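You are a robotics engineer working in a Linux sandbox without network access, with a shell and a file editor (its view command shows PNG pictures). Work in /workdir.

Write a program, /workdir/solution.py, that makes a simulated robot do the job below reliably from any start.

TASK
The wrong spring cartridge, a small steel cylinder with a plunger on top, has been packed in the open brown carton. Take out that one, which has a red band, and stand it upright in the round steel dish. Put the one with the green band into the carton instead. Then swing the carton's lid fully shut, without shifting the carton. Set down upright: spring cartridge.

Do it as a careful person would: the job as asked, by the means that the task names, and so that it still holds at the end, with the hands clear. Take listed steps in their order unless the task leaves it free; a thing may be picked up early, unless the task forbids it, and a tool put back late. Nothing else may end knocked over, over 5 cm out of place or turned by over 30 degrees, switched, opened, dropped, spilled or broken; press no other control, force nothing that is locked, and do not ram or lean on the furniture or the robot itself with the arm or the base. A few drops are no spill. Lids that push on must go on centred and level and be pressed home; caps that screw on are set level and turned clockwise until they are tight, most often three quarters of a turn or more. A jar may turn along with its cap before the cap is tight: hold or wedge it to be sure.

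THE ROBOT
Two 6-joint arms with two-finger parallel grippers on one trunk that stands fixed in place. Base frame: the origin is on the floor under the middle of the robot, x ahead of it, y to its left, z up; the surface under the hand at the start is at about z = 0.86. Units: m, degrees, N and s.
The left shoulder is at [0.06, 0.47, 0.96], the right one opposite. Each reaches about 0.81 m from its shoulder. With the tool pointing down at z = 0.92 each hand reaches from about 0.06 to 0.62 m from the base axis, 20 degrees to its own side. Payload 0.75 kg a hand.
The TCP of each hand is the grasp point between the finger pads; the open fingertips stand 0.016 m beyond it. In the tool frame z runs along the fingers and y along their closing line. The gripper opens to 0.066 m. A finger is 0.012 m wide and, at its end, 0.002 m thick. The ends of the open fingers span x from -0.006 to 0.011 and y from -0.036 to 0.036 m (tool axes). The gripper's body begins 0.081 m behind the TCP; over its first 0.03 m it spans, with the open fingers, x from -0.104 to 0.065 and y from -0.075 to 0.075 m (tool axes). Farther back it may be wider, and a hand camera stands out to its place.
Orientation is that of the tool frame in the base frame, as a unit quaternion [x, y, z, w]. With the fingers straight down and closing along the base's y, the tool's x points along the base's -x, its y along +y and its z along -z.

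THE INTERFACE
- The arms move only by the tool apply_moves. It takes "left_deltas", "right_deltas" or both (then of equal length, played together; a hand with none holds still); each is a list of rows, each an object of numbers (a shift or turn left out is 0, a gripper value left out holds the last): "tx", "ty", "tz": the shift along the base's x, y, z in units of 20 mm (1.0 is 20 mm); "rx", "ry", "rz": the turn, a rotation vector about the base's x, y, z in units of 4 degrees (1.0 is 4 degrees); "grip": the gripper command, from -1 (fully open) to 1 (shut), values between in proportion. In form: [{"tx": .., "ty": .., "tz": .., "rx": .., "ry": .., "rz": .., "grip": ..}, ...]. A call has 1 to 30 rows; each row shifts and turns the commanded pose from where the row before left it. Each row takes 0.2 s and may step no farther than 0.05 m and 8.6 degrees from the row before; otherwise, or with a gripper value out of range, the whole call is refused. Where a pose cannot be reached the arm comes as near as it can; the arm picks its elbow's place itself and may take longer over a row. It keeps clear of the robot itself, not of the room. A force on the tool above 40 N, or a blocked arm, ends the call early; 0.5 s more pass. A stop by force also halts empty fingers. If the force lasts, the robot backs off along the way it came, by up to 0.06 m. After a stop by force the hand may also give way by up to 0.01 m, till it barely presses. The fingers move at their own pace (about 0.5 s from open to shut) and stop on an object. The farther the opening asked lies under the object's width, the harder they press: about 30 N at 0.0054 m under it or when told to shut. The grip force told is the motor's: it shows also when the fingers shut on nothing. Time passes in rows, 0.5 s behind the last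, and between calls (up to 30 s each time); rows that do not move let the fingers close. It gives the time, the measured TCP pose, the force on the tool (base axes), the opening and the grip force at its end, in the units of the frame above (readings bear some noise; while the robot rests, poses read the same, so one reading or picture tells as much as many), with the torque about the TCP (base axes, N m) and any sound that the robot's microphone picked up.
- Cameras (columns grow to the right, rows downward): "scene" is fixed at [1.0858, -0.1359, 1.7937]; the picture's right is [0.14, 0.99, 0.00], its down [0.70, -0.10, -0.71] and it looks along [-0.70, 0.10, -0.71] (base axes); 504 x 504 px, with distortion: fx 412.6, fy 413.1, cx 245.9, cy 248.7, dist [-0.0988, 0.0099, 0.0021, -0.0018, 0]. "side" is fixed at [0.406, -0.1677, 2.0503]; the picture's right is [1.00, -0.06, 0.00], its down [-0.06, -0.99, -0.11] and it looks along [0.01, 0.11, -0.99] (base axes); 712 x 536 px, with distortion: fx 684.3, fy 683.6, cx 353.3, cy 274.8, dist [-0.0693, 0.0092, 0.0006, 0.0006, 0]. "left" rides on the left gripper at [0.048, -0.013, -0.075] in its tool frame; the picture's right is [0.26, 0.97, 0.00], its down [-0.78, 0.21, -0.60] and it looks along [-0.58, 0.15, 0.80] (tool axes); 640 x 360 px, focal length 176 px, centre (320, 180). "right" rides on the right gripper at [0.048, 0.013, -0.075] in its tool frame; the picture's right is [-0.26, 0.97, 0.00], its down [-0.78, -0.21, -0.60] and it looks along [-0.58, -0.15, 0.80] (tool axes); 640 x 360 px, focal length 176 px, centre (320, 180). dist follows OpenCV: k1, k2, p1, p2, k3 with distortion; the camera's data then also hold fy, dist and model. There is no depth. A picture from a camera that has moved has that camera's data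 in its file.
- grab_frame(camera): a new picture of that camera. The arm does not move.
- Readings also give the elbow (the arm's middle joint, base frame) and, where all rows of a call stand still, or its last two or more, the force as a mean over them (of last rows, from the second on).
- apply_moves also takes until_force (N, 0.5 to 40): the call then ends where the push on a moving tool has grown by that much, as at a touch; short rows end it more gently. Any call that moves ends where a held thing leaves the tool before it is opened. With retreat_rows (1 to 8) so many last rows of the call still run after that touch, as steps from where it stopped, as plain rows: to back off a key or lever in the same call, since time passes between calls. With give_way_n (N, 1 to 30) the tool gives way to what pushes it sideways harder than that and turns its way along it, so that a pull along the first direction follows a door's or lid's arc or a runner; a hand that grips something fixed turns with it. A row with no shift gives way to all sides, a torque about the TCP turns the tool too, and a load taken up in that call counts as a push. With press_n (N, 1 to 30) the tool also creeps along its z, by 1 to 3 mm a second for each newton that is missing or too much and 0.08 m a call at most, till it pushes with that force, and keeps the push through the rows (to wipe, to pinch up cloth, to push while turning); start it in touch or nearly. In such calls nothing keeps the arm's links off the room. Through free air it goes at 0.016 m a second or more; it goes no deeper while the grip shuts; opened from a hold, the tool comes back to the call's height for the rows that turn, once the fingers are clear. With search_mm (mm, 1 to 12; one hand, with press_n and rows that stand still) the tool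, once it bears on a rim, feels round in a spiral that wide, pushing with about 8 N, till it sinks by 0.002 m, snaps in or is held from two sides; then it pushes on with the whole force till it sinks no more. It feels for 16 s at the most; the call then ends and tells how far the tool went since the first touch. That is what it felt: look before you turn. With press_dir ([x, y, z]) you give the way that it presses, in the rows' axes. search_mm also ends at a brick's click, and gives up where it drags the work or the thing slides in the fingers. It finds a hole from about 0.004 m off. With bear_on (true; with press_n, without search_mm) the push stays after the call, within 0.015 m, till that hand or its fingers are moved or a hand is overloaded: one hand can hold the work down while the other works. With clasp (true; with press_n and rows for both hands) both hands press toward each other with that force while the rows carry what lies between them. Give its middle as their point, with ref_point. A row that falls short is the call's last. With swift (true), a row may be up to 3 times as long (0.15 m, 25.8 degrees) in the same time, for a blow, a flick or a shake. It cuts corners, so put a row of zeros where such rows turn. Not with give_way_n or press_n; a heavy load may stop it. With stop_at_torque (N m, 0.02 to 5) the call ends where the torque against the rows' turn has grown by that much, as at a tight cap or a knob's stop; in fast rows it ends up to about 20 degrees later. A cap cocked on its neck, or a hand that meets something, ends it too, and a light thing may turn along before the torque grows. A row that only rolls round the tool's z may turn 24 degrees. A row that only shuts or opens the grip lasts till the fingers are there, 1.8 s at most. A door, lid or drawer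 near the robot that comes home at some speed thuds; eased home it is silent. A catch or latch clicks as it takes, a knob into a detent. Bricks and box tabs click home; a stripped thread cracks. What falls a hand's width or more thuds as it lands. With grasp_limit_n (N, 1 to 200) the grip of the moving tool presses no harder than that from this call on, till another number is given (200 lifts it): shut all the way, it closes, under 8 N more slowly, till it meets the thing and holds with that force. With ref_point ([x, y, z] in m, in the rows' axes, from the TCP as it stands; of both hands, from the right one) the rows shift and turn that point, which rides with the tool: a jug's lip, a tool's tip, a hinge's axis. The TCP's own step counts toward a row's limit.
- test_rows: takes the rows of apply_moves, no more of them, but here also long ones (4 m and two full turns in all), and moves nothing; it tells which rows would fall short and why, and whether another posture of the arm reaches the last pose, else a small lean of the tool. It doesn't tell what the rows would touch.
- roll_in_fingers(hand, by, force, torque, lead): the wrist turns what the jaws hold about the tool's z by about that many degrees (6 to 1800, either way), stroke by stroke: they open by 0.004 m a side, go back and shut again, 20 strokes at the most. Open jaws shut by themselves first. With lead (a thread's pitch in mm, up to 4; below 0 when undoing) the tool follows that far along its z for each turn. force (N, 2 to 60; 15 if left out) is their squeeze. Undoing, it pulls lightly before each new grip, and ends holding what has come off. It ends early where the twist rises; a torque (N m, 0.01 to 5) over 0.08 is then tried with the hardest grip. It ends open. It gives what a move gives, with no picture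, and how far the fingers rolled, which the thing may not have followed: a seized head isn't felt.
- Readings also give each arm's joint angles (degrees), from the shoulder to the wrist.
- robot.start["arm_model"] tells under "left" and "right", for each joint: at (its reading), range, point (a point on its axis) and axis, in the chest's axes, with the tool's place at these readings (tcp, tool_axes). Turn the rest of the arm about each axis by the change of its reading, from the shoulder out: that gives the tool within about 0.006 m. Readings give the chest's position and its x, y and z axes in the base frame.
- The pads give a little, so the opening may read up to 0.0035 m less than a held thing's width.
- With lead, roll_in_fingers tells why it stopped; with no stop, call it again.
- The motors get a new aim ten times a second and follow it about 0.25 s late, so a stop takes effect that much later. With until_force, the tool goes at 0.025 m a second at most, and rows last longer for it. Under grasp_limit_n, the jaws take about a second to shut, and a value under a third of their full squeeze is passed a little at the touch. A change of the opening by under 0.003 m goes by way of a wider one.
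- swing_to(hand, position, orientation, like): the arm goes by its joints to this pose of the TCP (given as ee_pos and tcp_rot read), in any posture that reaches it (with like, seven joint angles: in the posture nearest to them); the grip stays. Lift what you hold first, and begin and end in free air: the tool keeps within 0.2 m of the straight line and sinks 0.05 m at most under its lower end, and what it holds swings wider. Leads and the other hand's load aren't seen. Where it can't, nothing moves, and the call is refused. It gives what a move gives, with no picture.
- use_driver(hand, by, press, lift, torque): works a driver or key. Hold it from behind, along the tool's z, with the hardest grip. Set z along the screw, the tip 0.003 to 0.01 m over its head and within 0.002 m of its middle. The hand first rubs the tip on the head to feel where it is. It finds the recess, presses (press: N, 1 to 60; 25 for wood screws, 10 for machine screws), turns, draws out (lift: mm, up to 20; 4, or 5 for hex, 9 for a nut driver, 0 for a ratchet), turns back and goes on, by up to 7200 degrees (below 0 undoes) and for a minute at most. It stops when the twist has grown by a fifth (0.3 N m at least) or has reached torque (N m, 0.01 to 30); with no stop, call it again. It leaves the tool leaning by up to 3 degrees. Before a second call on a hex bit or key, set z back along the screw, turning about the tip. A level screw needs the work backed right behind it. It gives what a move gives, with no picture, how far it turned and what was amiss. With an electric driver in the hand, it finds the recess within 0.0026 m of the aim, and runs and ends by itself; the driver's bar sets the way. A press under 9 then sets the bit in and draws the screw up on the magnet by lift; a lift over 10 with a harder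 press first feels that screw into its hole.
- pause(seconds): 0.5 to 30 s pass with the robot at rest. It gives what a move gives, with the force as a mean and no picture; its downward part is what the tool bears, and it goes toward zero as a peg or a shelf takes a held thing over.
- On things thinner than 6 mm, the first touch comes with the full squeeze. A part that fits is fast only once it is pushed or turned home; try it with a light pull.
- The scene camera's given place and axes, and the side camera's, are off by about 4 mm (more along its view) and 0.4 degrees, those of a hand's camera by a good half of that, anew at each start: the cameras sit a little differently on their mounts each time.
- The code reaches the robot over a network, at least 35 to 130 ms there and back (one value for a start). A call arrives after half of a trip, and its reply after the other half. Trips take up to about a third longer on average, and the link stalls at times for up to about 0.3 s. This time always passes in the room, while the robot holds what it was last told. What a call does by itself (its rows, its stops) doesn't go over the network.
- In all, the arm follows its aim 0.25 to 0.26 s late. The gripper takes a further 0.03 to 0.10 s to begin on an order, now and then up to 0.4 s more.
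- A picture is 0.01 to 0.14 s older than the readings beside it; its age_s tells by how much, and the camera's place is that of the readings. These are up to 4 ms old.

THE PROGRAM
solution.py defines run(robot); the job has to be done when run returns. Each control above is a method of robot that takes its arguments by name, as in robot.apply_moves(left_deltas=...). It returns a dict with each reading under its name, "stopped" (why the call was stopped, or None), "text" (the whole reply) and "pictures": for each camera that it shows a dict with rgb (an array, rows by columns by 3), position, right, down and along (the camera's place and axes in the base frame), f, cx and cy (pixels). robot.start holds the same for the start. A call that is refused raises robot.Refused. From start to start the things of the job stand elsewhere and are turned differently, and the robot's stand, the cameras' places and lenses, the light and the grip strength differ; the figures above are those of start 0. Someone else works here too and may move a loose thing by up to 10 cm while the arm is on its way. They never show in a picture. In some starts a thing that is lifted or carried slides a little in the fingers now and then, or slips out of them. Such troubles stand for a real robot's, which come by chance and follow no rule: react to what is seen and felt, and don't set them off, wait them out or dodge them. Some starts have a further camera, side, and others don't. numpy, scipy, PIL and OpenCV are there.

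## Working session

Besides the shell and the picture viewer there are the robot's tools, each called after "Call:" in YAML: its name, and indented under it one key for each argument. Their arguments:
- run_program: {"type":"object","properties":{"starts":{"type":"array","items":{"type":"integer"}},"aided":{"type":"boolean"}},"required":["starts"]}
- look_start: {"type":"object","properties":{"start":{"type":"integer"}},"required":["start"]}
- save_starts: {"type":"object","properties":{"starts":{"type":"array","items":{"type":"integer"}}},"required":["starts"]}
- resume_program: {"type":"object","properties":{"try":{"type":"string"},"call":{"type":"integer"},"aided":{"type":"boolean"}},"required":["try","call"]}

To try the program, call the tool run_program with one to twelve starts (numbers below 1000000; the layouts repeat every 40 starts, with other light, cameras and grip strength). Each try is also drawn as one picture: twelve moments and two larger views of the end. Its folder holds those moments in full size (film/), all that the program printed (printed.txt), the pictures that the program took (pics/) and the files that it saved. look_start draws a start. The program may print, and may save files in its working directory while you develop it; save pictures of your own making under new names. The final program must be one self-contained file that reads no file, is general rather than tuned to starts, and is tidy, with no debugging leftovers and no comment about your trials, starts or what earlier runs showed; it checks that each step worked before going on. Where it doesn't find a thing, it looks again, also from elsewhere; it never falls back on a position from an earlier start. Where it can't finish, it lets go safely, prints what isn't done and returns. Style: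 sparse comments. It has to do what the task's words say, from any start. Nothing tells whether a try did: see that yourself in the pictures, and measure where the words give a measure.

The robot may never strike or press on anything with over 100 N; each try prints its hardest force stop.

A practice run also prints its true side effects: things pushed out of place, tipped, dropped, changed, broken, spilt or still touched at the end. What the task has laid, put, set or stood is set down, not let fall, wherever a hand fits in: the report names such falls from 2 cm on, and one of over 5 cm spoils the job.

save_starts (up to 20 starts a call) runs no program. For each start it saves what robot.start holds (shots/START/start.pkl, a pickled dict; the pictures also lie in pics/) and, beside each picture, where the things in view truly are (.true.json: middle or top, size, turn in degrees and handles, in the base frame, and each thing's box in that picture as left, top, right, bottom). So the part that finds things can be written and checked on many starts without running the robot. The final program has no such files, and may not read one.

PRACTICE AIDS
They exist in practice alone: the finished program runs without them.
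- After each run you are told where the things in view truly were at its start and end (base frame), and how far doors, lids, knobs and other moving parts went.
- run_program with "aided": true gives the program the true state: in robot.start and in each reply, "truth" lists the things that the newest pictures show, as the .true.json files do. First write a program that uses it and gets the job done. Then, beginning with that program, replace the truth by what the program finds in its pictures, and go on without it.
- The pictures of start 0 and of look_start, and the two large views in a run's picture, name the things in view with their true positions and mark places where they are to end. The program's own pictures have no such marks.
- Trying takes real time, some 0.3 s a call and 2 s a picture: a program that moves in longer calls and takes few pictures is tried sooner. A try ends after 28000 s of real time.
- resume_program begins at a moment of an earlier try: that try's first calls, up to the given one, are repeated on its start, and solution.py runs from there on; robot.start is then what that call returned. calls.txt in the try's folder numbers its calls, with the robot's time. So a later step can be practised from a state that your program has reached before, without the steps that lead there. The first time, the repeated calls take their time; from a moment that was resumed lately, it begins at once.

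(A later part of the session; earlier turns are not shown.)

```bash
cd /workdir && cat src/a_base.py src/c_plan.py src/d_arm.py
```

```text
"""Swap the spring cartridge in the carton for the right one, then shut the lid.

A pose is (x, y, z, yaw, lean, tilt) of the TCP; the carton is (x, y, yaw, lid angle). Units: m and degrees.
"""
import itertools
import re
from functools import partial
from types import SimpleNamespace

import cv2
import numpy as np
from scipy.spatial.transform import Rotation

TABLE, FAR = 0.86, 9.0
UP = np.array([0.0, 0.0, 1.0])

# Carton: half length, half width, height, card thickness, lid length. The hinge is on its +y side.
HX, HY, HIGH, CARD, LID = 0.119, 0.0825, 0.112, 0.003, 0.166
DISH_RADIUS, DISH_HIGH, DISH_INNER, DISH_FLOOR = 0.075, 0.042, 0.063, 0.014
# Cartridge: the height of its middle, standing and lying; from there, its band, and (radius, from, to) of its
# hexagonal foot, its body, and the plunger's stem and head.
STANDING, LYING, BODY, BAND = 0.016, 0.012, 0.011, (0.001, 0.006)
SHAPE = ((0.013, -STANDING, -0.009), (BODY, -0.009, 0.011), (0.0036, 0.011, 0.0215), (0.0065, 0.0215, 0.024))
RESTING = [UP] + [np.array([0.996 * np.cos(a), 0.996 * np.sin(a), -0.09]) for a in np.radians(range(0, 360, 15))]

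SHOULDER = {'left': np.array([0.06, 0.47, 0.96]), 'right': np.array([0.06, -0.47, 0.96])}
UPPER_ARM, FOREARM, WRIST = 0.3058, 0.3, 0.2
# The fingers' openings: the widest, the usual one, and one that takes a cartridge lengthwise.
MAX_GAP, OPEN, AGAPE = 0.066, 0.046, 0.057
# Tool frame: where a held cartridge's middle belongs, the fingertips, the camera, a place in its clear view.
PINCH, TIP, CAMERA, SIGHT = np.array([[0.0025, 0, 0.013], [0.0025, 0, 0.016], [0.048, 0, -0.075], [0.005, 0, 0.17]])
# An aim tells where a cartridge is to be set down, and how high its middle then rests. These are for detours.
STAND, LAY, LAY_INSIDE = ('bench', STANDING), ('bench', LYING), ('carton', LYING)
# A cartridge is held by its body or, where room is short, this much higher by the plunger's head.
HOLDS = (0.0, 0.017)
# Poses are rated by the room round the hand, up to ROOM, less costs, as for each degree that a cartridge is set askew.
# What is lacking to TIGHT counts thrice.
ROOM, TIGHT, SLANT_COST = 0.02, 0.004, 6e-4
# The way down to a cartridge or its place has about so many levels, this far apart.
TOP, LEVEL = 9, 0.015
# How far off a hand may be (shifts and turns) at a first look and at a later one; its sag per reach squared.
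WIDE, NARROW, SAG = (0.012, 0.012, 0.004, 3, 3, 3), (0.003, 0.003, 0.002, 1, 1, 1), 0.075
LEANS, TILTS = np.arange(-48, 49, 4), (-12, -6, 0, 6, 12)


class Setback(Exception):
    """A step went wrong and is worth another try."""


class Failed(Exception):
    """The job can't be finished."""


def first(entry):
    return entry[0]


def unit(v):
    return v / np.maximum(np.linalg.norm(v, axis=-1, keepdims=True), 1e-9)


def turn(axis, degrees):
    return Rotation.from_euler(axis, degrees, degrees=True).as_matrix()


def tool_axes(angles):
    """All zero is fingers down. Lean swings their tips out toward the heading yaw, tilt swings them sideways."""
    return turn('ZYX', np.asarray(angles) * (1, -1, 1)) * (-1, 1, -1)


def grid(*ranges):
    return np.stack(np.meshgrid(*ranges, indexing='ij'), -1).reshape(-1, len(ranges))


def box_points(low, high, step=11):
    """Points along the edges of a box."""
    points = grid(*[np.linspace(a, b, int(np.ceil((b - a) / step)) + 1) for a, b in zip(low, high)])
    return points[((points == low) | (points == high)).sum(1) >= 2]


def hand_points(hand, gap):
    """Points on the gripper's rail, body, cameras and fingers, in its tool frame. The last eight are its tips."""
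    parts = [box_points((-18, -75, -101), (18, 75, -75)),
             box_points((-38, -20, -135), (28, 20, -92), 22),
             box_points((-22, -30, -215), (22, 30, -135), 30),
             box_points((-8, -8, -8), (8, 8, 8), 16) @ turn('y', -36).T + (54, 13 if hand == 'right' else -13, -83),
             box_points((-21, -21, -13), (21, 21, 13), 14) @ turn('y', 25).T + (-83, 0, -117)]
    for z, low, high, thick in ((-58, -29, 26, 27), (-42, -26, 26, 25), (-28, -21, 21, 20), (-14, -15, 16, 14),
                                (1, -10, 12, 8), (16, -4, 8, 2)):
        parts.append([(x, side * (gap * 500 + y), z) for x in (low, high) for y in (0, thick) for side in (-1, 1)])
    return np.vstack(parts) / 1000


def box_distance(*beyond):
    """Signed distance from a box, given how far beyond its faces the points lie along each axis."""
    outside = np.sqrt(sum(np.maximum(b, 0) ** 2 for b in beyond))
    return outside + np.minimum(np.maximum.reduce(beyond), 0)


def clearance(points, world):
    """Least distance of each set of points from the carton's walls and lid, the dish and the idle cartridge.

    Beyond the walls, as seen from a set's last point, all counts as solid, so that no set can straddle them.
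    """
    x, y, z = np.moveaxis(carton_frame(points, world.carton).astype(np.float32), -1, 0)
    # Nothing is known of the bench far behind the lid, where tall things may stand.
    unknown = box_distance(0.09 - x, 0.17 - y, z - 0.3)
    x, y, z = np.abs(x), y - HY, z - HIGH
    cos, sin = float(np.cos(np.radians(world.carton[3]))), float(np.sin(np.radians(world.carton[3])))
    along, inward = z * sin - y * cos, -z * cos - y * sin
    outward = box_distance(x - HX, np.abs(y + HY) - HY) + CARD / 2
    flaps = np.abs(inward - 0.012) - 0.012
    radius = np.linalg.norm(points[..., :2] - world.dish, axis=-1)

    def sheet(offset, side, backing):
        return np.abs(offset + backing * np.sign(side)) - backing - 0.7 * CARD

    lid = box_distance(x - HX, np.abs(along - LID / 2) - LID / 2, sheet(inward, inward.mean(-1, keepdims=True), 0.012))
    return np.minimum.reduce([
        unknown, box_distance(sheet(outward, outward[..., -1:], 1), z - CARD * (np.abs(x - HX) < 2 * CARD)),
        # A slight push near the hinge swings the lid far, so it is given a wider berth.
        np.minimum(lid, 1.4 * lid - 0.008),
        box_distance(x - 0.072, np.abs(along - 0.161) - CARD, flaps),
        box_distance(np.abs(x - 0.115) - CARD, np.abs(along - 0.085) - 0.068, flaps),
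        box_distance(np.abs(radius - DISH_RADIUS + 0.006) - 0.006, z + HIGH - DISH_HIGH),
        *(np.linalg.norm(points - middle, axis=-1) - 0.024 for middle in world.bystanders())]).min(-1)


def posture(hand, position, axes):
    """How far the arm stays inside its reach and its joints' ranges (10 degrees count as 0.01), and its forearm."""
    z = axes[..., 2]
    wrist = position - WRIST * z - SHOULDER[hand]
    span = np.linalg.norm(wrist, axis=-1, keepdims=True)
    out = unit(wrist * (1, 1, 0))
    bend = (UPPER_ARM ** 2 + span ** 2 - FOREARM ** 2) / (2 * UPPER_ARM * span)
    rise = np.arcsin(wrist[..., 2:] / span) + np.arccos(np.clip(bend, -1, 1))
    forearm = unit(wrist - UPPER_ARM * (np.cos(rise) * out + np.sin(rise) * UP))
    hinge = unit(np.cross(forearm, z))
    pitch, roll, twist = (np.degrees(np.arccos(np.clip((a * b).sum(-1), -1, 1)))
                          for a, b in ((forearm, z), (hinge, axes[..., 1]), (hinge, np.cross(UP, out))))
    bracket = 0.083 * z - 0.085 * axes[..., 0]
    to_forearm = np.linalg.norm(bracket - np.minimum((bracket * forearm).sum(-1, keepdims=True), 0) * forearm, axis=-1)
    margin = np.minimum.reduce([0.594 - span[..., 0], span[..., 0] - 0.2, to_forearm - 0.065,
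                                (119 - pitch) / 1000, (pitch - 15) / 1000, (164 - roll) / 1000, (78 - twist) / 1000])
    return margin, (SHOULDER[hand] + wrist)[:, None] - np.arange(0, 0.25, 0.03)[:, None] * forearm[:, None]


def rate(arm, poses, world, gap=OPEN, enough=ROOM):
    """The room round the hand, its load and the forearm at each pose, up to enough. Out of reach rates below zero."""
    axes = tool_axes(poses[:, 3:])
    margin, forearm = posture(arm.hand, poses[:, :3] - arm.shift, arm.twist.T @ axes)
    rating = np.where(margin < 0, 5 * margin - 0.03, 0.1 * np.minimum(margin - 0.01, 0))
    near = margin > -0.005
    frames, origins = axes[near].transpose(0, 2, 1), poses[near, None, :3]
    cloud = hand_points(arm.hand, gap) @ frames + origins
    height = (cloud[..., 2] - TABLE - DISH_FLOOR * (np.linalg.norm(cloud[..., :2] - world.dish, axis=-1) < DISH_INNER)
              - CARD * (np.abs(carton_frame(origins, world.carton)[..., :2]) < (HX, HY)).all(-1))
    room = [clearance(cloud, world), clearance(forearm[near], world) - 0.03,
            height[:, :-8].min(1) + 0.005, 5 * height[:, -8:].min(1)]
    if arm.load is not None:
        room.append(clearance(np.array([arm.load.middle - 0.008 * arm.load.axis]) @ frames + origins, world) - 0.017)
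    rating[near] += np.minimum(np.minimum.reduce(room), enough)
    return rating


def bearing(hand, point):
    x, y, _ = point - SHOULDER[hand]
    return np.degrees(np.arctan2(y, x))


def farthest_shoulder(points):
    return np.maximum(*(np.linalg.norm(points - shoulder, axis=-1) for shoulder in SHOULDER.values()))


def trials(arm, spots, leans=LEANS, tilts=(0,)):
    """Poses at these spots, at all yaws that the wrist allows."""
    yaws = np.arange(-160, 161, 10)
    return np.vstack([grid(*spot[:, None], bearing(arm.hand, spot) + yaws, leans, tilts) for spot in spots])


def anchored(rows, anchor):
    """The hand's poses that bring the anchor (a point in its tool frame) to each row's place."""
    return np.c_[rows[:, :3] - tool_axes(rows[:, 3:]) @ anchor, rows[:, 3:]]


def strain(arm, pose):
    """A cost of stretching the arm, as its joints' friction then reads as a force that can stop it."""
    span = np.linalg.norm(pose[..., :3] - WRIST * tool_axes(pose[..., 3:])[..., 2] - SHOULDER[arm.hand], axis=-1)
    return (0.25 if arm.strained else 0.12) * np.maximum(span - 0.55, 0)


def roomiest(arm, world, rows, anchor, cost, spread=None, gap=OPEN):
    """The rating and the pose of the hand that is best at these trial poses of the anchor, or within spread of them."""
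    def score(rows):
        scores = -cost(rows) - 1e-5 * np.abs(rows[:, 3] - arm.pose[3])
        worth = scores >= scores.max() - 2 * ROOM
        poses = anchored(rows[worth], anchor)
        room = rate(arm, poses, world, gap)
        shunned = sum((np.abs(poses - pose) < (0.03, 0.03, 0.01, 15, 10, 10)).all(1) for pose in world.shunned)
        scores[worth] += room + 2 * np.minimum(room - TIGHT, 0) - 0.003 * shunned - strain(arm, poses)
        return np.where(worth, scores, -np.inf)

    scores = score(rows)
    found = [(scores.max(), rows[np.argmax(scores)])]
    if spread is not None:
        found = [climb(score, rows[i], spread, 6, 80)[::-1] for i in peaks(rows[:, 3:], scores, 3, 25)]
    rating, row = max(found, key=first)
    pose = anchored(row[None], anchor)[0]
    return rating + strain(arm, pose), pose


def stance(axis):
    """The lean at which a cartridge stands upright that is held with this axis (tool frame)."""
    return np.degrees(np.arctan2(-axis[..., 0], -axis[..., 2]))


def way_out(arm, pose, world):
    """Poses from this one up to where even a load that has slid down clears the carton, each as roomy as it can be."""
    path = [pose]
    while path[-1][2] < TABLE + HIGH + (0.05 if arm.load is None else 0.075):
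        last = path[-1]
        # A load near the bench's edge is drawn in over the bench.
        inward = 0.025 * (arm.load is not None and len(path) > 1 and last[0] < world.carton[0] - HX)
        plain = last + (inward, 0, LEVEL, 0, 0, 0)
        if rate(arm, plain[None], world)[0] > ROOM - 1e-4:
            path.append(plain)
            continue
        sideways = (0,) if len(path) < 3 else (-0.005, 0, 0.005)
        steps = grid((-0.012, -0.006, -0.003, 0, 0.003, 0.006, 0.012), sideways, (LEVEL,),
                     (-5, 0, 5), (-3, 0, 3), (-2, 0, 2))
        effort = np.abs(steps) @ (0.04, 0.06, 0, 4e-5, 1.6e-4, 1.6e-4)
        steps[:, :3] = steps[:, :3] @ turn('z', last[3]).T
        path.append((last + steps)[np.argmax(rate(arm, last + steps, world) - effort)])


def between(corners):
    """Poses in short steps along the straight lines through the corners."""
    path = [corners[0]]
    for a, b in zip(corners, corners[1:]):
        count = int(max(np.linalg.norm((b - a)[:3]) / 0.03, np.linalg.norm((b - a)[3:]) / 7))
        path.extend(np.linspace(a, b, count + 2)[1:])


def route(arm, goal, world):
    """A clear way from the arm's pose to the goal: straight, or else round by the best pose between them."""
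    start, gap = arm.pose, arm.gap + 0.003
    enough = rate(arm, np.array([start, goal]), world, gap).min() - 0.003
    middle, shares = (start + goal) / 2, np.linspace(0, 1, 13)[1:, None, None]

    def score(vias):
        poses = np.concatenate([end + shares * (vias - end) for end in (start, goal)])
        rooms = rate(arm, poses.reshape(-1, 6), world, gap, 2 * ROOM).reshape(len(poses), -1)
        detour = np.abs(vias - middle) @ (0.02, 0.02, 0.02, 5e-5, 5e-5, 3e-4)
        return rooms.min(0) + rooms.mean(0) - detour - np.maximum(min(start[2], goal[2]) - vias[:, 2], 0)

    ways = []
    for spread in (0, 1, 2.5):
        path = between([start, goal])
        if spread:
            scatter = spread * np.array((0.05, 0.05, 0.04, 15, 12, 3))
            via = climb(score, middle + (0, 0, 0.03, 0, 0, 0), scatter, 6, 64)[0]
            path = between([start, via, via, goal])
        ways.append((rate(arm, path, world, gap).min(), path))
        if ways[-1][0] > enough:
            break
    room, path = max(ways, key=first)
    if room < min(enough, 0.01):
        raise Setback('there is no clear way')
    return path


class Arm:
    """One arm. Its soft joints trail the aim, and the hand lies off its readings by a shift and a twist."""

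    def __init__(self, robot, hand):
        self.robot, self.hand = robot, hand
        self.shift, self.twist = np.zeros(3), np.eye(3)
        self.load, self.strained = None, False
        self.read(robot.start)
        self.rebase()
        self.home = self.pose
        self.mount = fit_mount(View(robot.start['pictures'][hand]), self.position, self.axes, self.gap)

    def read(self, reply):
        self.reading = np.array(reply[self.hand + '_ee_pos']), Rotation.from_quat(reply[self.hand + '_tcp_rot'])
        self.gap, self.force = reply[self.hand + '_finger_gap'], reply[self.hand + '_wrist_force']

    def rebase(self):
        """Take the pose and the aim from where the hand is."""
        yaw, lean, tilt = Rotation.from_matrix(self.axes * (-1, 1, -1)).as_euler('ZYX', degrees=True)
        ahead = bearing(self.hand, self.position)
        self.aim, self.pose = self.reading, np.r_[self.position, ahead + (yaw - ahead + 180) % 360 - 180, -lean, tilt]

    @property
    def position(self):
        return self.reading[0] + self.shift

    @property
    def axes(self):
        return self.twist @ self.reading[1].as_matrix()

    def as_read(self, pose):
        return pose[:3] - self.shift, Rotation.from_matrix(self.twist.T @ tool_axes(pose[3:]))

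    def send(self, aims, step=0.035, gap=None, rest=1, **options):
        """Move the aim through (position, rotation) pairs, passing over those that are out of reach."""
        rows, begun = [], []
        for i, aim in enumerate(aims):
            shift, spin = aim[0] - self.aim[0], (aim[1] * self.aim[1].inv()).as_rotvec(degrees=True)
            count = max(1, int(np.ceil(max(np.linalg.norm(shift) / step, np.linalg.norm(spin) / 8))))
            values = np.r_[shift / 0.02, spin / 4] / count
            rows += [dict(zip(('tx', 'ty', 'tz', 'rx', 'ry', 'rz'), values.tolist())) for _ in range(count)]
            begun += [i + 1] * count
            self.aim = aim
        rows += [{'tx': 0.0} for _ in range(rest)]
        if gap is not None:
            rows[0]['grip'] = 1 - 2 * gap / MAX_GAP
        for start in range(0, len(rows), 30):
            try:
                reply = self.robot.apply_moves(**{self.hand + '_deltas': rows[start:start + 30]}, **options)
            except self.robot.Refused as refusal:
                self.rebase()
                raise Setback(refusal) from refusal
            self.read(reply)
            self.check(reply['stopped'])
            short = re.search(r'out of reach.*?row (\d+)', reply['text'])
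            if short and start + int(short[1]) <= len(begun):
                self.aim = self.reading
                return self.send(aims[begun[start + int(short[1]) - 1]:], step, None, rest)

    def check(self, stopped):
        if stopped:
            self.rebase()
            self.strained |= 'force' in stopped
        if self.load is not None and self.gap < 0.005:
            self.load, stopped = None, 'the cartridge slipped out of the fingers'
        if stopped:
            raise Setback(stopped)

    def settle(self):
        """In free air the robot's own aim lies close over the hand, whatever stops have done to the reckoning."""
        sag = min(0.005 + SAG * np.sum((self.position - SHOULDER[self.hand])[:2] ** 2), 0.025)
        lead = np.clip(self.aim[0] - self.reading[0], (-0.008, -0.008, 0), (0.008, 0.008, sag))
        self.aim = self.reading[0] + lead, self.aim[1]

    def follow(self, path, **options):
        self.pose = path[-1]
        self.send([self.as_read(pose) for pose in path], **options)

    def reach(self, pose, within=0.003, tries=4):
        """Move the aim by what is missing, till the hand is at the pose."""
        self.pose = pose
        position, rotation = self.as_read(pose)
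        last = np.zeros(3)
        for tried in itertools.count():
            shift, spin = position - self.reading[0], rotation * self.reading[1].inv()
            if max(np.linalg.norm(shift), 0.06 * spin.magnitude()) < within or tried == tries:
                return
            # A stretched arm overshoots.
            last = shift * (0.5 if shift @ last < 0 else 1)
            lead = np.clip(self.aim[0] + last - position, -0.015, (0.015, 0.015, 0.03))
            lead_spin = np.clip((spin * self.aim[1] * rotation.inv()).as_rotvec(), -0.1, 0.1)
            self.send([(position + lead, Rotation.from_rotvec(lead_spin) * rotation)], step=0.012)

    def sink(self, height):
        """Sink in a few short steps to this height, or till the hand bears on the floor."""
        for _ in range(4):
            if self.position[2] > height + 0.0015 and self.force[2] < 14:
                self.send([(self.aim[0] - 0.003 * UP, self.aim[1])], step=0.004)

    def touch_down(self, height, stalls):
        """Sink in short steps till the hand stalls at about this height. False if it meets nothing."""
        stalled = 0
        for _ in range(24):
            above = self.position[2] - height
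            if stalled == stalls or self.aim[0][2] < self.reading[0][2] - 0.018:
                return True
            if above < -0.016:
                break
            self.send([(self.aim[0] - np.clip(above - 0.006, 0.0025, 0.008) * UP, self.aim[1])], step=0.004)
            stalled = stalled + 1 if above < 0.006 and height + above - self.position[2] < 0.001 else 0
        return False

    def release(self):
        """Open. A plunger's head whose rim has bitten into a pad would go with it, so it is rocked loose."""
        bitten, self.load = self.gap < 0.0123, None
        self.grip(max(OPEN, self.gap + 0.018))
        if bitten:
            self.send([(self.aim[0], self.aim[1] * Rotation.from_matrix(turn('x', angle))) for angle in (-12, 12, 0)])

    def grip(self, gap, force=200):
        self.send([], gap=gap, rest=3, grasp_limit_n=force)

    def look(self):
        return View(self.robot.grab_frame(camera=self.hand)['pictures'][self.hand], self)

    def correct(self, view, shift, twist):
        """Take up the height and the twist that a picture showed; the rest of the shift is the landmark's."""
        view.move(shift * UP, twist)
        self.shift, self.twist = self.shift + shift * UP, twist @ self.twist
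```

```bash
cd /workdir && cat src/e_job.py
```

```text
class Job:
    """The robot with what it knows of the carton, the dish and the cartridges."""

    def __init__(self, robot):
        self.robot = robot
        self.right, self.left = Arm(robot, 'right'), Arm(robot, 'left')
        self.cameras = [name for name in ('scene', 'side') if name in robot.start['pictures']]
        self.carton, self.dish = np.array([FAR, FAR, 0, 110]), np.array([FAR, FAR])
        # Among the shunned poses are those of grasps and placings that went wrong.
        self.views, self.bare, self.parts, self.shunned = [], [], {}, []
        # The arm at work, the cartridge being dealt with, and those lifted but not yet set down.
        self.arm, self.colour, self.lifted, self.last_aim = self.right, None, set(), None

    def bystanders(self):
        return [part.middle for colour, part in self.parts.items() if colour != self.colour]

    def vessel_at(self, point, margin=0.0):
        if np.linalg.norm(point[:2] - self.dish) < DISH_RADIUS:
            return 'dish'
        return 'carton' if (np.abs(carton_frame(point, self.carton)[:2]) - (HX, HY) < margin).all() else None

    def resting_at(self, point, height=STANDING):
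        point = np.r_[point[:2], TABLE]
        return point + (height + {'carton': CARD, 'dish': DISH_FLOOR, None: 0}[self.vessel_at(point)]) * UP

    # Moving

    def thread(self, arm, path):
        """Go from pose to pose, the more exactly the less room there is."""
        rooms = rate(arm, path, self, enough=2 * ROOM) if len(path) else []
        done, height = 0, arm.pose[2] + 0.001
        for i, room in enumerate(rooms):
            if i == len(path) - 1 or rooms[max(i - 1, 0):i + 2].min() < 1.5 * ROOM:
                if i > done:
                    arm.follow(path[done:i + 1])
                arm.reach(path[i], np.clip(0.35 * room, 0.003, 0.008))
                off = arm.position - path[i, :3]
                if max(np.hypot(*off[:2]), off[2]) > 0.008 and path[-1, 2] < height:
                    raise Setback('the hand is held up')
                done = i + 1

    def travel(self, arm, goal):
        """Rise clear of everything and go to the goal, the other arm being at home."""
        if arm is not self.arm:
            self.rest()
            self.arm = arm
        self.thread(arm, way_out(arm, arm.pose, self)[1:])
        path = route(arm, goal, self)[1:]
        stretch, left = (np.linalg.norm(path[:, :2] - point[:2], axis=1) for point in (SHOULDER[arm.hand], goal))
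        path[:, 2] += SAG * stretch ** 2 * np.minimum(left / 0.15, 1)
        arm.follow(path)
        arm.settle()
        if goal is not arm.home:
            arm.reach(goal, 0.006, 3)

    def rest(self):
        if not np.allclose(self.arm.pose, self.arm.home):
            self.travel(self.arm, self.arm.home)
        return True

    def viewpoint(self, arm, spot, slant=42, swerve=0, farther=0.0):
        """Rating and pose for a slanted look at the spot, which shows a band and avoids the glare from level steel."""
        anchor = SIGHT + farther * UP

        def cost(rows):
            rays = tool_axes(rows[:, 3:]) @ (anchor - CAMERA)
            eyes = carton_frame(spot - rays, self.carton)
            feet = [carton_frame(spot - depth * UP, self.carton) for depth in (0.012, 0.025, 0.04)]
            return (0.012 * sum(hidden_by_carton(foot, eyes, self.carton[3]) for foot in feet)
                    + 1.5e-4 * np.abs(np.degrees(np.arccos(-unit(rays)[:, 2])) - slant)
                    + np.abs(rows[:, 3:] - (bearing(arm.hand, spot) + swerve, 20, 0)) @ (3e-5, 2e-5, 1e-4))

        return roomiest(arm, self, trials(arm, [spot], LEANS, TILTS), anchor, cost)

    # Looking

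    def fixed_views(self):
        return [View(self.robot.grab_frame(camera=name)['pictures'][name]) for name in self.cameras]

    def overviews(self):
        """Sets of pictures of the bench: the last survey's, then new ones with the hand elsewhere each time."""
        yield self.views
        arm = self.right if self.arm.load is None else self.arm
        for x, y in ((0.3, -0.5), (0.42, -0.3), (0.3, -0.1), (0.5, -0.1)):
            rating, pose = self.viewpoint(arm, np.array([x, y, TABLE]), 10, farther=0.17)
            if rating > 0:
                self.travel(arm, pose)
                yield self.fixed_views()
                yield [arm.look()]

    def survey(self):
        """Find the carton, the dish and the bare places afresh, as anything may have been moved."""
        if self.arm.load is None:
            self.rest()
        self.views = self.fixed_views()
        carton_fit = dish_fit = 0.4
        for views in self.overviews():
            if carton_fit < 0.6:
                carton_fit, self.carton = max((carton_fit, self.carton), find_carton(views), key=first)
            if dish_fit < 0.6:
                dish_fit, self.dish = max((dish_fit, self.dish), find_dish(views), key=first)
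            if min(carton_fit, dish_fit) >= 0.6:
                break
        if min(carton_fit, dish_fit) == 0.4:
            raise Failed("the carton or the dish can't be found")
        if self.arm.load is None:
            self.bare = bare_spots(self.views, self)

    def sight_vessel(self, arm, view, point, wide):
        """Correct the hand's pose and the vessel's place by the edges of the vessel at this point. False if unseen."""
        vessel = self.vessel_at(point, 0.06 * wide)
        spread = np.array(WIDE if wide else NARROW)
        if vessel == 'carton':
            edges, place = carton_edges(view, self.carton), self.carton
        elif vessel == 'dish':
            points, directions = dish_edges(90)
            edges, place = (points + np.r_[self.dish, TABLE], directions), self.dish
            spread[3:] *= (0.3, 0.3, 0.01)
        else:
            return False
        if self.vessel_at(point) is None:
            # From beside it, the carton shows too little to tell more than its own place.
            spread[2:] *= 0.01
        shift, twist, fit = fit_hand(view, edges, spread)
        if fit < 0.5 or np.linalg.norm(shift) > 0.028 or Rotation.from_matrix(twist @ arm.twist).magnitude() > 0.24:
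            return False
        arm.correct(view, shift, twist)
        place[:2] -= shift[:2]
        return True

    def sight_part(self, view, middle, axes, within, least):
        """The cartridge that rests near this place, or None. Its colour is None where the band doesn't show."""
        middle, axis, fit, redness = fit_cartridge(view, middle, axes, within)
        if fit < least or not view.sees(middle[None])[0]:
            return None
        upright = axis[2] > 0.7
        # From afar the floor tells its distance best, from close by its size does.
        ray = middle - view.position
        doubt = (0.15 * np.linalg.norm(ray) * ray[2]) ** 2
        too_low = self.resting_at(middle, STANDING if upright else LYING)[2] - middle[2]
        return SimpleNamespace(middle=middle + ray * too_low / ray[2] * doubt / (doubt + 0.003 ** 2), fit=fit,
                               upright=upright, axis=UP if upright else unit(unit(axis * (1, 1, 0)) - 0.09 * UP),
                               colour='red' if redness > 0.06 else 'green' if redness < -0.06 else None)

    def guesses(self):
        """Where the cartridge was, what looks like one from afar, and once over the bench, place after place."""
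        corners = self.carton[:2] + grid((-0.08, 0.08), (-0.045, 0.045)) @ turn('z', self.carton[2])[:2, :2].T
        sweep = map(self.resting_at, [*corners, *grid((0.27, 0.43), np.arange(self.carton[1] + 0.03, -0.6, -0.15))])
        if self.colour in self.parts:
            yield self.parts[self.colour].middle
        elif self.colour == 'red':
            yield self.resting_at(self.carton)
        for views in self.overviews():
            yield from likely_spots(views, self)
            yield from map(self.resting_at, (self.dish, self.carton))
            yield from sweep

    def inspect(self, guess, swerve, farther):
        """What may be cartridges round this place, going by a look from nearby, best fit first."""
        for arm in (self.right, self.left):
            rating, pose = self.viewpoint(arm, guess, swerve=swerve, farther=farther)
            if rating > 0:
                break
        else:
            return []
        self.travel(arm, pose)
        view = arm.look()
        self.sight_vessel(arm, view, guess, True)
        spots = [guess] + likely_spots([view], self, guess)
        if np.linalg.norm(guess[:2] - self.dish) < 0.1:
            spots += list(ring_points(0.035, 0, 7)[0][:, :2] + self.dish)
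        found = []
        for spot in spots:
            part = self.sight_part(view, self.resting_at(spot), RESTING, 0.02, 0.29)
            if part is not None and part.colour == self.colour and part.fit > 0.5:
                return [part]
            found += [part] * (part is not None)
        return sorted(found, key=lambda part: -part.fit)

    def locate(self, colour):
        """Inspect the likely places in turn, and anything doubtful from other sides, till the cartridge is seen."""
        self.colour, tried = colour, []
        for guess in self.guesses():
            visits = sum(np.linalg.norm(guess - place) < 0.03 for place in tried)
            tried.append(guess)
            for swerve, farther in ((0, 0), (-70, -0.06), (70, -0.06), (120, -0.03))[visits:] if visits < 3 else []:
                seen = self.inspect(guess, swerve, farther)
                self.parts.update({part.colour: part for part in seen[::-1] if part.colour and part.fit > 0.4})
                seen = [part for part in seen
                        if all(np.linalg.norm(part.middle - other) > 0.02 for other in self.bystanders())]
                if not seen:
                    break
                if seen[0].fit > 0.4 and seen[0].colour == colour or seen[0].fit > 0.5:
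                    self.parts[colour] = seen[0]
                    return seen[0]
                guess = seen[0].middle
        raise Failed(f"the {colour} cartridge can't be found")

    # Picking and placing

    def targets(self, aim):
        """Where the cartridge's middle may go, and a cost of trial poses there."""
        place, height = aim
        if place == 'bench':
            return np.array(self.bare) + height * UP, lambda rows: 0.03 * np.abs(farthest_shoulder(rows[:, :3]) - 0.5)
        centre = self.resting_at(self.carton if place == 'carton' else self.dish, height)
        spots = centre + grid((-0.02, 0, 0.02), (-0.02, 0, 0.02), [0])

        def cost(rows):
            off = np.linalg.norm(rows[:, :3] - centre, axis=1)
            return 0.2 * off + np.maximum(off - 0.025, 0)
        return spots, cost

    def drop_pose(self, arm, aim):
        spots, place_cost = self.targets(aim)
        held = stance(arm.load.axis)
        lean = held - 95 * np.sign(held) if aim[1] == LYING else held

        def cost(rows):
            total = place_cost(rows) + SLANT_COST * np.abs(rows[:, 4] - lean)
            if aim[1] == LYING:
                regrasp = np.c_[rows[:, :4], np.full(len(rows), -46 * np.sign(held)), rows[:, 5]]
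                total += 0.5 * np.minimum(ROOM - rate(arm, anchored(regrasp, arm.load.middle), self), 0.04)
            return total

        rows = trials(arm, spots, np.clip(lean + np.array([-8, 0, 8]), -50, 50))
        play = 0.005 * (aim[0] != 'bench')
        return roomiest(arm, self, rows, arm.load.middle, cost, (play, play, 0, 5, 2, 0))

    def shortfall(self, arm, aim, hold):
        """How much room will be lacking at the aim, as a function of the stance in which the cartridge is held."""
        if aim == LAY:
            return lambda stances: 0
        spots, cost = self.targets(aim)
        rows = trials(arm, spots)
        rooms = rate(arm, anchored(rows, PINCH) + (0, 0, hold, 0, 0, 0), self) - cost(rows)
        lack = ROOM - rooms.reshape(-1, len(LEANS)).max(0)
        return lambda stances: (lack + SLANT_COST * np.abs(stances[:, None] - LEANS)).min(1)

    def grasp_pose(self, arm, part, hold, shortfall, any_way, opening):
        """Rating and pose for a grasp. With any_way, the fingers may shut aslant or lengthwise to get into a corner."""
        tilts = np.arange(-48, 49, 12) if any_way and part.upright else (-24, *TILTS, 24)
        skew_costs = (0, 0.004, 0.013, 0.02, 0.016) if any_way else (0, 0.004, 0.013, 0.1, 0.2)

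        def cost(rows):
            axes = tool_axes(rows[:, 3:])
            held = part.axis @ axes
            skew = np.degrees(np.arcsin(np.abs(held[:, 1])))
            spot = part.middle + (hold + 0.004 * held[:, 1:2] ** 2) * part.axis
            off = np.abs(np.einsum('ij,ijk->ik', rows[:, :3] - spot, axes))
            sideways = np.maximum(off[:, 1] - 0.007 * (1 - held[:, 1] ** 2), 0)
            return (shortfall(stance(held)) + np.interp(skew, (0, 14, 26, 55, 90), skew_costs)
                    + off @ (3, 0.6, 3) + 2 * sideways + np.abs(rows[:, 4:]) @ (4e-5, 6e-5))

        rows = trials(arm, [part.middle + hold * UP], LEANS, tilts)
        anchor = PINCH - 0.004 * UP * (not part.upright)
        return roomiest(arm, self, rows, anchor, cost, (0.002, 0.002, 0, 5, 2, 3), opening)

    def choose(self, part, vessel):
        """The arm, its grasp planner, its opening and the directest aim that leave room enough, or None."""
        detours = [STAND] if part.upright else [STAND, LAY]
        aims = [(vessel, STANDING)] + detours * bool(self.bare)
        ways = [(aim, False) for aim in aims] + [(aims[-1], True)]
        options = []
        for (aim, any_way), hold in itertools.product(ways, HOLDS[:1 + part.upright]):
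            opening = AGAPE if any_way and not part.upright else OPEN
            doubt = 0.004 * (hold > 0) + 0.002 * any_way + 0.035 * (aim == detours[-1] == self.last_aim)
            for arm in (self.right, self.left):
                plan = partial(self.grasp_pose, arm, part, hold, self.shortfall(arm, aim, hold), any_way, opening)
                options.append((plan()[0] - doubt, arm, plan, opening, aim))
                if options[-1][0] > 0.007:
                    break
            if max(options, key=first)[0] > -0.002:
                break
        rating, *choice = max(options, key=first)
        return choice if rating > -0.05 else None

    def lower(self, arm, plan, sight, lowest):
        """Bring the hand down toward the planned pose in stages, shifting its way by what each look shows.

        sight gives a landmark and the point of the tool frame that is to keep to it. Returns the pose as shifted.
        """
        self.travel(arm, way_out(arm, plan(), self)[-1])
        target = sight(arm.look(), TOP)
        path = way_out(arm, plan(), self)
        self.shunned.append(path[0].copy())
        self.travel(arm, path[-1])
        level, axes, change = len(path), tool_axes(path[0, 3:]), np.zeros(3)
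        for stop in (6, 3, lowest, lowest, lowest):
            self.thread(arm, path[stop:max(level, stop + 1)][::-1])
            seen = sight(arm.look(), stop)
            last, change = change, (seen[0] - target[0]) - axes @ (seen[1] - target[1])
            # What gives way as the hand follows it is being pushed.
            if level == 0 and change @ last > max(0.5 * last @ last, 0.003 ** 2):
                break
            level, target = stop, seen
            path[:, :3] += change
            if np.linalg.norm(change) > 0.015 + max(rate(arm, path[:level + 1], self).min(), 0):
                raise Setback('things are not where they were seen')
            if stop == lowest and (lowest or np.linalg.norm(arm.position - path[0, :3]) < 0.0025):
                break
            if stop == lowest:
                arm.reach(path[0], 0.002)
        return path[0]

    def pick(self, part, arm, plan, opening, aim):
        within = 0.03

        def sight(view, level):
            nonlocal within
            self.sight_vessel(arm, view, part.middle, level == TOP)
            seen = self.sight_part(view, part.middle, [part.axis], within, 0.32)
            if seen is None and level <= 3:
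                raise Setback('the cartridge is out of sight')
            if seen is not None and seen.colour not in (self.colour, None):
                self.parts[seen.colour] = seen
                raise Setback('this is the other cartridge')
            if seen is not None:
                # Where it seems to float or to be sunk, the hand is lower or higher than was thought.
                part.middle, part.axis = self.resting_at(seen.middle, STANDING if seen.upright else LYING), seen.axis
                arm.shift, within = arm.shift + part.middle - seen.middle, 0.014
            return part.middle, PINCH

        # Over a lying cartridge the fingers are lined up a little higher, so that they don't drag on the floor.
        hover = np.array([0, 0, 0 if part.upright else 0.006, 0, 0, 0])
        arm.grip(opening)
        pose = self.lower(arm, lambda: plan()[1] + hover, sight, 0)
        if not part.upright:
            arm.sink(pose[2] - hover[2])
        # Squeezed hard lengthwise, the plunger would be pressed in and its head would bite into the pad.
        arm.grip(0, 10 if opening == AGAPE else 200)
        if not 0.009 < arm.gap < opening - 0.015:
            arm.grip(opening)
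            raise Setback('the fingers missed the cartridge')
        arm.load = SimpleNamespace(middle=(part.middle - arm.position) @ arm.axes * (1, 0, 1),
                                   axis=unit(part.axis @ arm.axes * (1, 0, 1)), aim=aim)
        self.last_aim = None
        self.lifted.add(self.colour)
        self.shunned.pop()

    def sight_load(self, arm, view):
        """Update how the cartridge sits in the fingers, in which it may have slid, even till they hold its head."""
        load = arm.load
        if arm.gap < 0.017:
            load.middle = PINCH - 0.004 * UP - np.mean(SHAPE[3][1:]) * load.axis
            return
        best = 0.4
        for slide in (0, 0.008, 0.016):
            guess = arm.position + arm.axes @ load.middle - slide * UP
            middle, axis, fit, _ = fit_cartridge(view, guess, [arm.axes @ load.axis], 0.006, 0.003)
            middle, axis = (middle - arm.position) @ arm.axes, axis @ arm.axes
            if fit > best and middle[2] - SHAPE[1][2] * abs(axis[2]) < TIP[2] + 0.003:
                best, seen = fit + 0.03, (middle, unit(axis * (1, 0, 1)))
            if best > 0.6:
                break
        if best > 0.4:
            load.middle, load.axis = seen

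    def put(self, aim):
        """Set the held cartridge down at the aim or, where there is no room for that, wherever there is."""
        arm, options = self.arm, []
        for aim in [aim] + [STAND, LAY] * bool(self.bare) + [LAY_INSIDE]:
            options.append((self.drop_pose(arm, aim)[0] - 0.012 * (aim == LAY_INSIDE), aim))
            if options[-1][0] > -0.003:
                break
        rating, aim = max(options, key=first)
        if rating < -0.05:
            raise Failed('there is no place to set the cartridge down')
        place = aim[0]

        def sight(view, level):
            landmark = self.targets(aim)[0].mean(0)
            if place != 'bench':
                seen = any(self.sight_vessel(arm, view, landmark, wide) for wide in sorted({level == TOP, level > 1}))
                # From higher up, a hand that leans far doesn't have the dish in view.
                if not seen and 1 < level <= (TOP if place == 'carton' else 3):
                    raise Setback(f'the {place} is not where it was')
            self.sight_load(arm, view)
            return self.targets(aim)[0].mean(0), arm.load.middle

        try:
            pose = self.lower(arm, lambda: self.drop_pose(arm, aim)[1], sight, 1)
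            arm.reach(pose + (0, 0, 0.01, 0, 0, 0), 0.006, 1)
            if not arm.touch_down(pose[2], 2):
                raise Setback('the cartridge found no floor')
        finally:
            self.parts[self.colour].middle = self.resting_at(arm.position)
        self.last_aim, self.shunned = aim, []
        arm.release()
        self.lifted.discard(self.colour)

    def deliver(self, colour, vessel):
        """Bring the cartridge nearer to standing in the vessel. True once it is seen there, and was set down."""
        self.survey()
        if self.arm.load is None:
            if 'green' not in self.parts:
                self.locate('green')
            part = self.locate(colour)
            there = part.upright and self.vessel_at(part.middle) == vessel
            choice = None if there and colour not in self.lifted else self.choose(part, vessel)
            if choice is None and not there:
                raise Failed(f"no hand can get at the {colour} cartridge")
            if choice is None:
                return True
            self.pick(part, *choice)
        self.put(self.arm.load.aim)
        return False

    def let_go(self):
        if self.arm.load is not None:
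            self.put(STAND if self.bare else ('dish', STANDING))
        return True

    # The lid

    def on_lid(self, x, along, angle):
        return lid_point(x, along, angle, CARD) @ turn('z', self.carton[2]).T + (*self.carton[:2], TABLE)

    def swing_lid(self):
        """Push the lid over from behind with the left fingertips, till it is nearly shut."""
        arm = self.left
        arm.grip(0)
        angles = np.linspace(self.carton[3] + 15, 14, 24)
        # A lid that lies far back is lifted near its edge, with the hand square to it.
        along, yaw, lean = (np.interp(angles, (14, 70, 111, 125, 145), values) for values in
                            ((0.1, 0.135, 0.135, 0.135, 0.15), (63, 63, 63, 63, 92), (46, 46, 46, 60, 55)))
        path = anchored(np.c_[self.on_lid(-0.06, along, angles), self.carton[2] - yaw, lean, 0 * lean], TIP)
        outward = unit(self.on_lid(0, LID, self.carton[3]) - self.on_lid(0, 0, self.carton[3]))
        self.travel(arm, path[0] + np.r_[0.063 * outward, 0, 0, 0])
        self.thread(arm, path[:1])
        arm.follow(path, step=0.008)
        self.carton[3] = 4
        arm.follow([path[-1] + (0, 0.03, 0.08, 0, 0, 0)])

    def press_lid(self):
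        """Press the lid's front edge home with the right fingertips. True if it was felt to stop."""
        arm = self.right
        arm.grip(0)
        rows = trials(arm, [self.on_lid(-0.02, LID - 0.015, 0) + 0.04 * UP])
        pose = roomiest(arm, self, rows, TIP, lambda rows: 2e-4 * np.abs(rows[:, 4]))[1]
        self.travel(arm, pose)
        home = arm.touch_down(pose[2] - 0.038, 3)
        arm.reach(pose, 0.01)
        return home

    def sight_lid(self):
        """Take the lid's angle from afar if it stands open, else from a look at the carton's front."""
        arm = self.right
        pose = roomiest(arm, self, trials(arm, [self.on_lid(-0.03, LID, 0)]), SIGHT - 0.04 * UP,
                        lambda rows: np.abs(rows[:, 3:5] - (75, 40)) @ (1e-4, 4e-4))[1]
        self.travel(arm, pose)
        fit, self.carton[3] = open_lid(self.fixed_views()[:1], self.carton)
        if fit < 0.58:
            view = arm.look()
            fits = {lid: fit_hand(view, carton_edges(view, (*self.carton[:3], lid)), WIDE)[2] for lid in (0, 3, 7, 12)}
            self.carton[3] = max(fits, key=fits.get)
            if not self.sight_vessel(arm, view, self.resting_at(self.carton), True):
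                raise Setback('the carton looks otherwise than it should')

    def shut_lid(self):
        """Bring the lid nearer to shut. True once it is felt and seen to be."""
        if self.carton[3] > 15:
            self.survey()
            self.swing_lid()
            self.sight_lid()
        if self.carton[3] > 15:
            return False
        home = self.press_lid()
        self.sight_lid()
        return home and self.carton[3] == 0


def persist(step, tries):
    """Repeat a step till it reports that it is done. False if it can't be."""
    for _ in range(tries):
        try:
            if step():
                return True
        except Setback as setback:
            print(f'Trying again: {setback}.')
        except Failed as failure:
            print(f'Giving up: {failure}.')
            break
    return False


def run(robot):
    job = Job(robot)
    steps = [('stand the red cartridge in the dish', lambda: job.deliver('red', 'dish'), 30),
             ('stand the green cartridge in the carton', lambda: job.deliver('green', 'carton'), 30),
             ('check that the red one still stands in the dish', lambda: job.deliver('red', 'dish'), 8),
             ('shut the lid', job.shut_lid, 4)]
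    while steps and persist(*steps[0][1:]):
        steps.pop(0)
    persist(job.let_go, 3)
    persist(job.rest, 3)
    print('Not done: ' + '; '.join(step[0] for step in steps) + '.' if steps else 'Done.')
```

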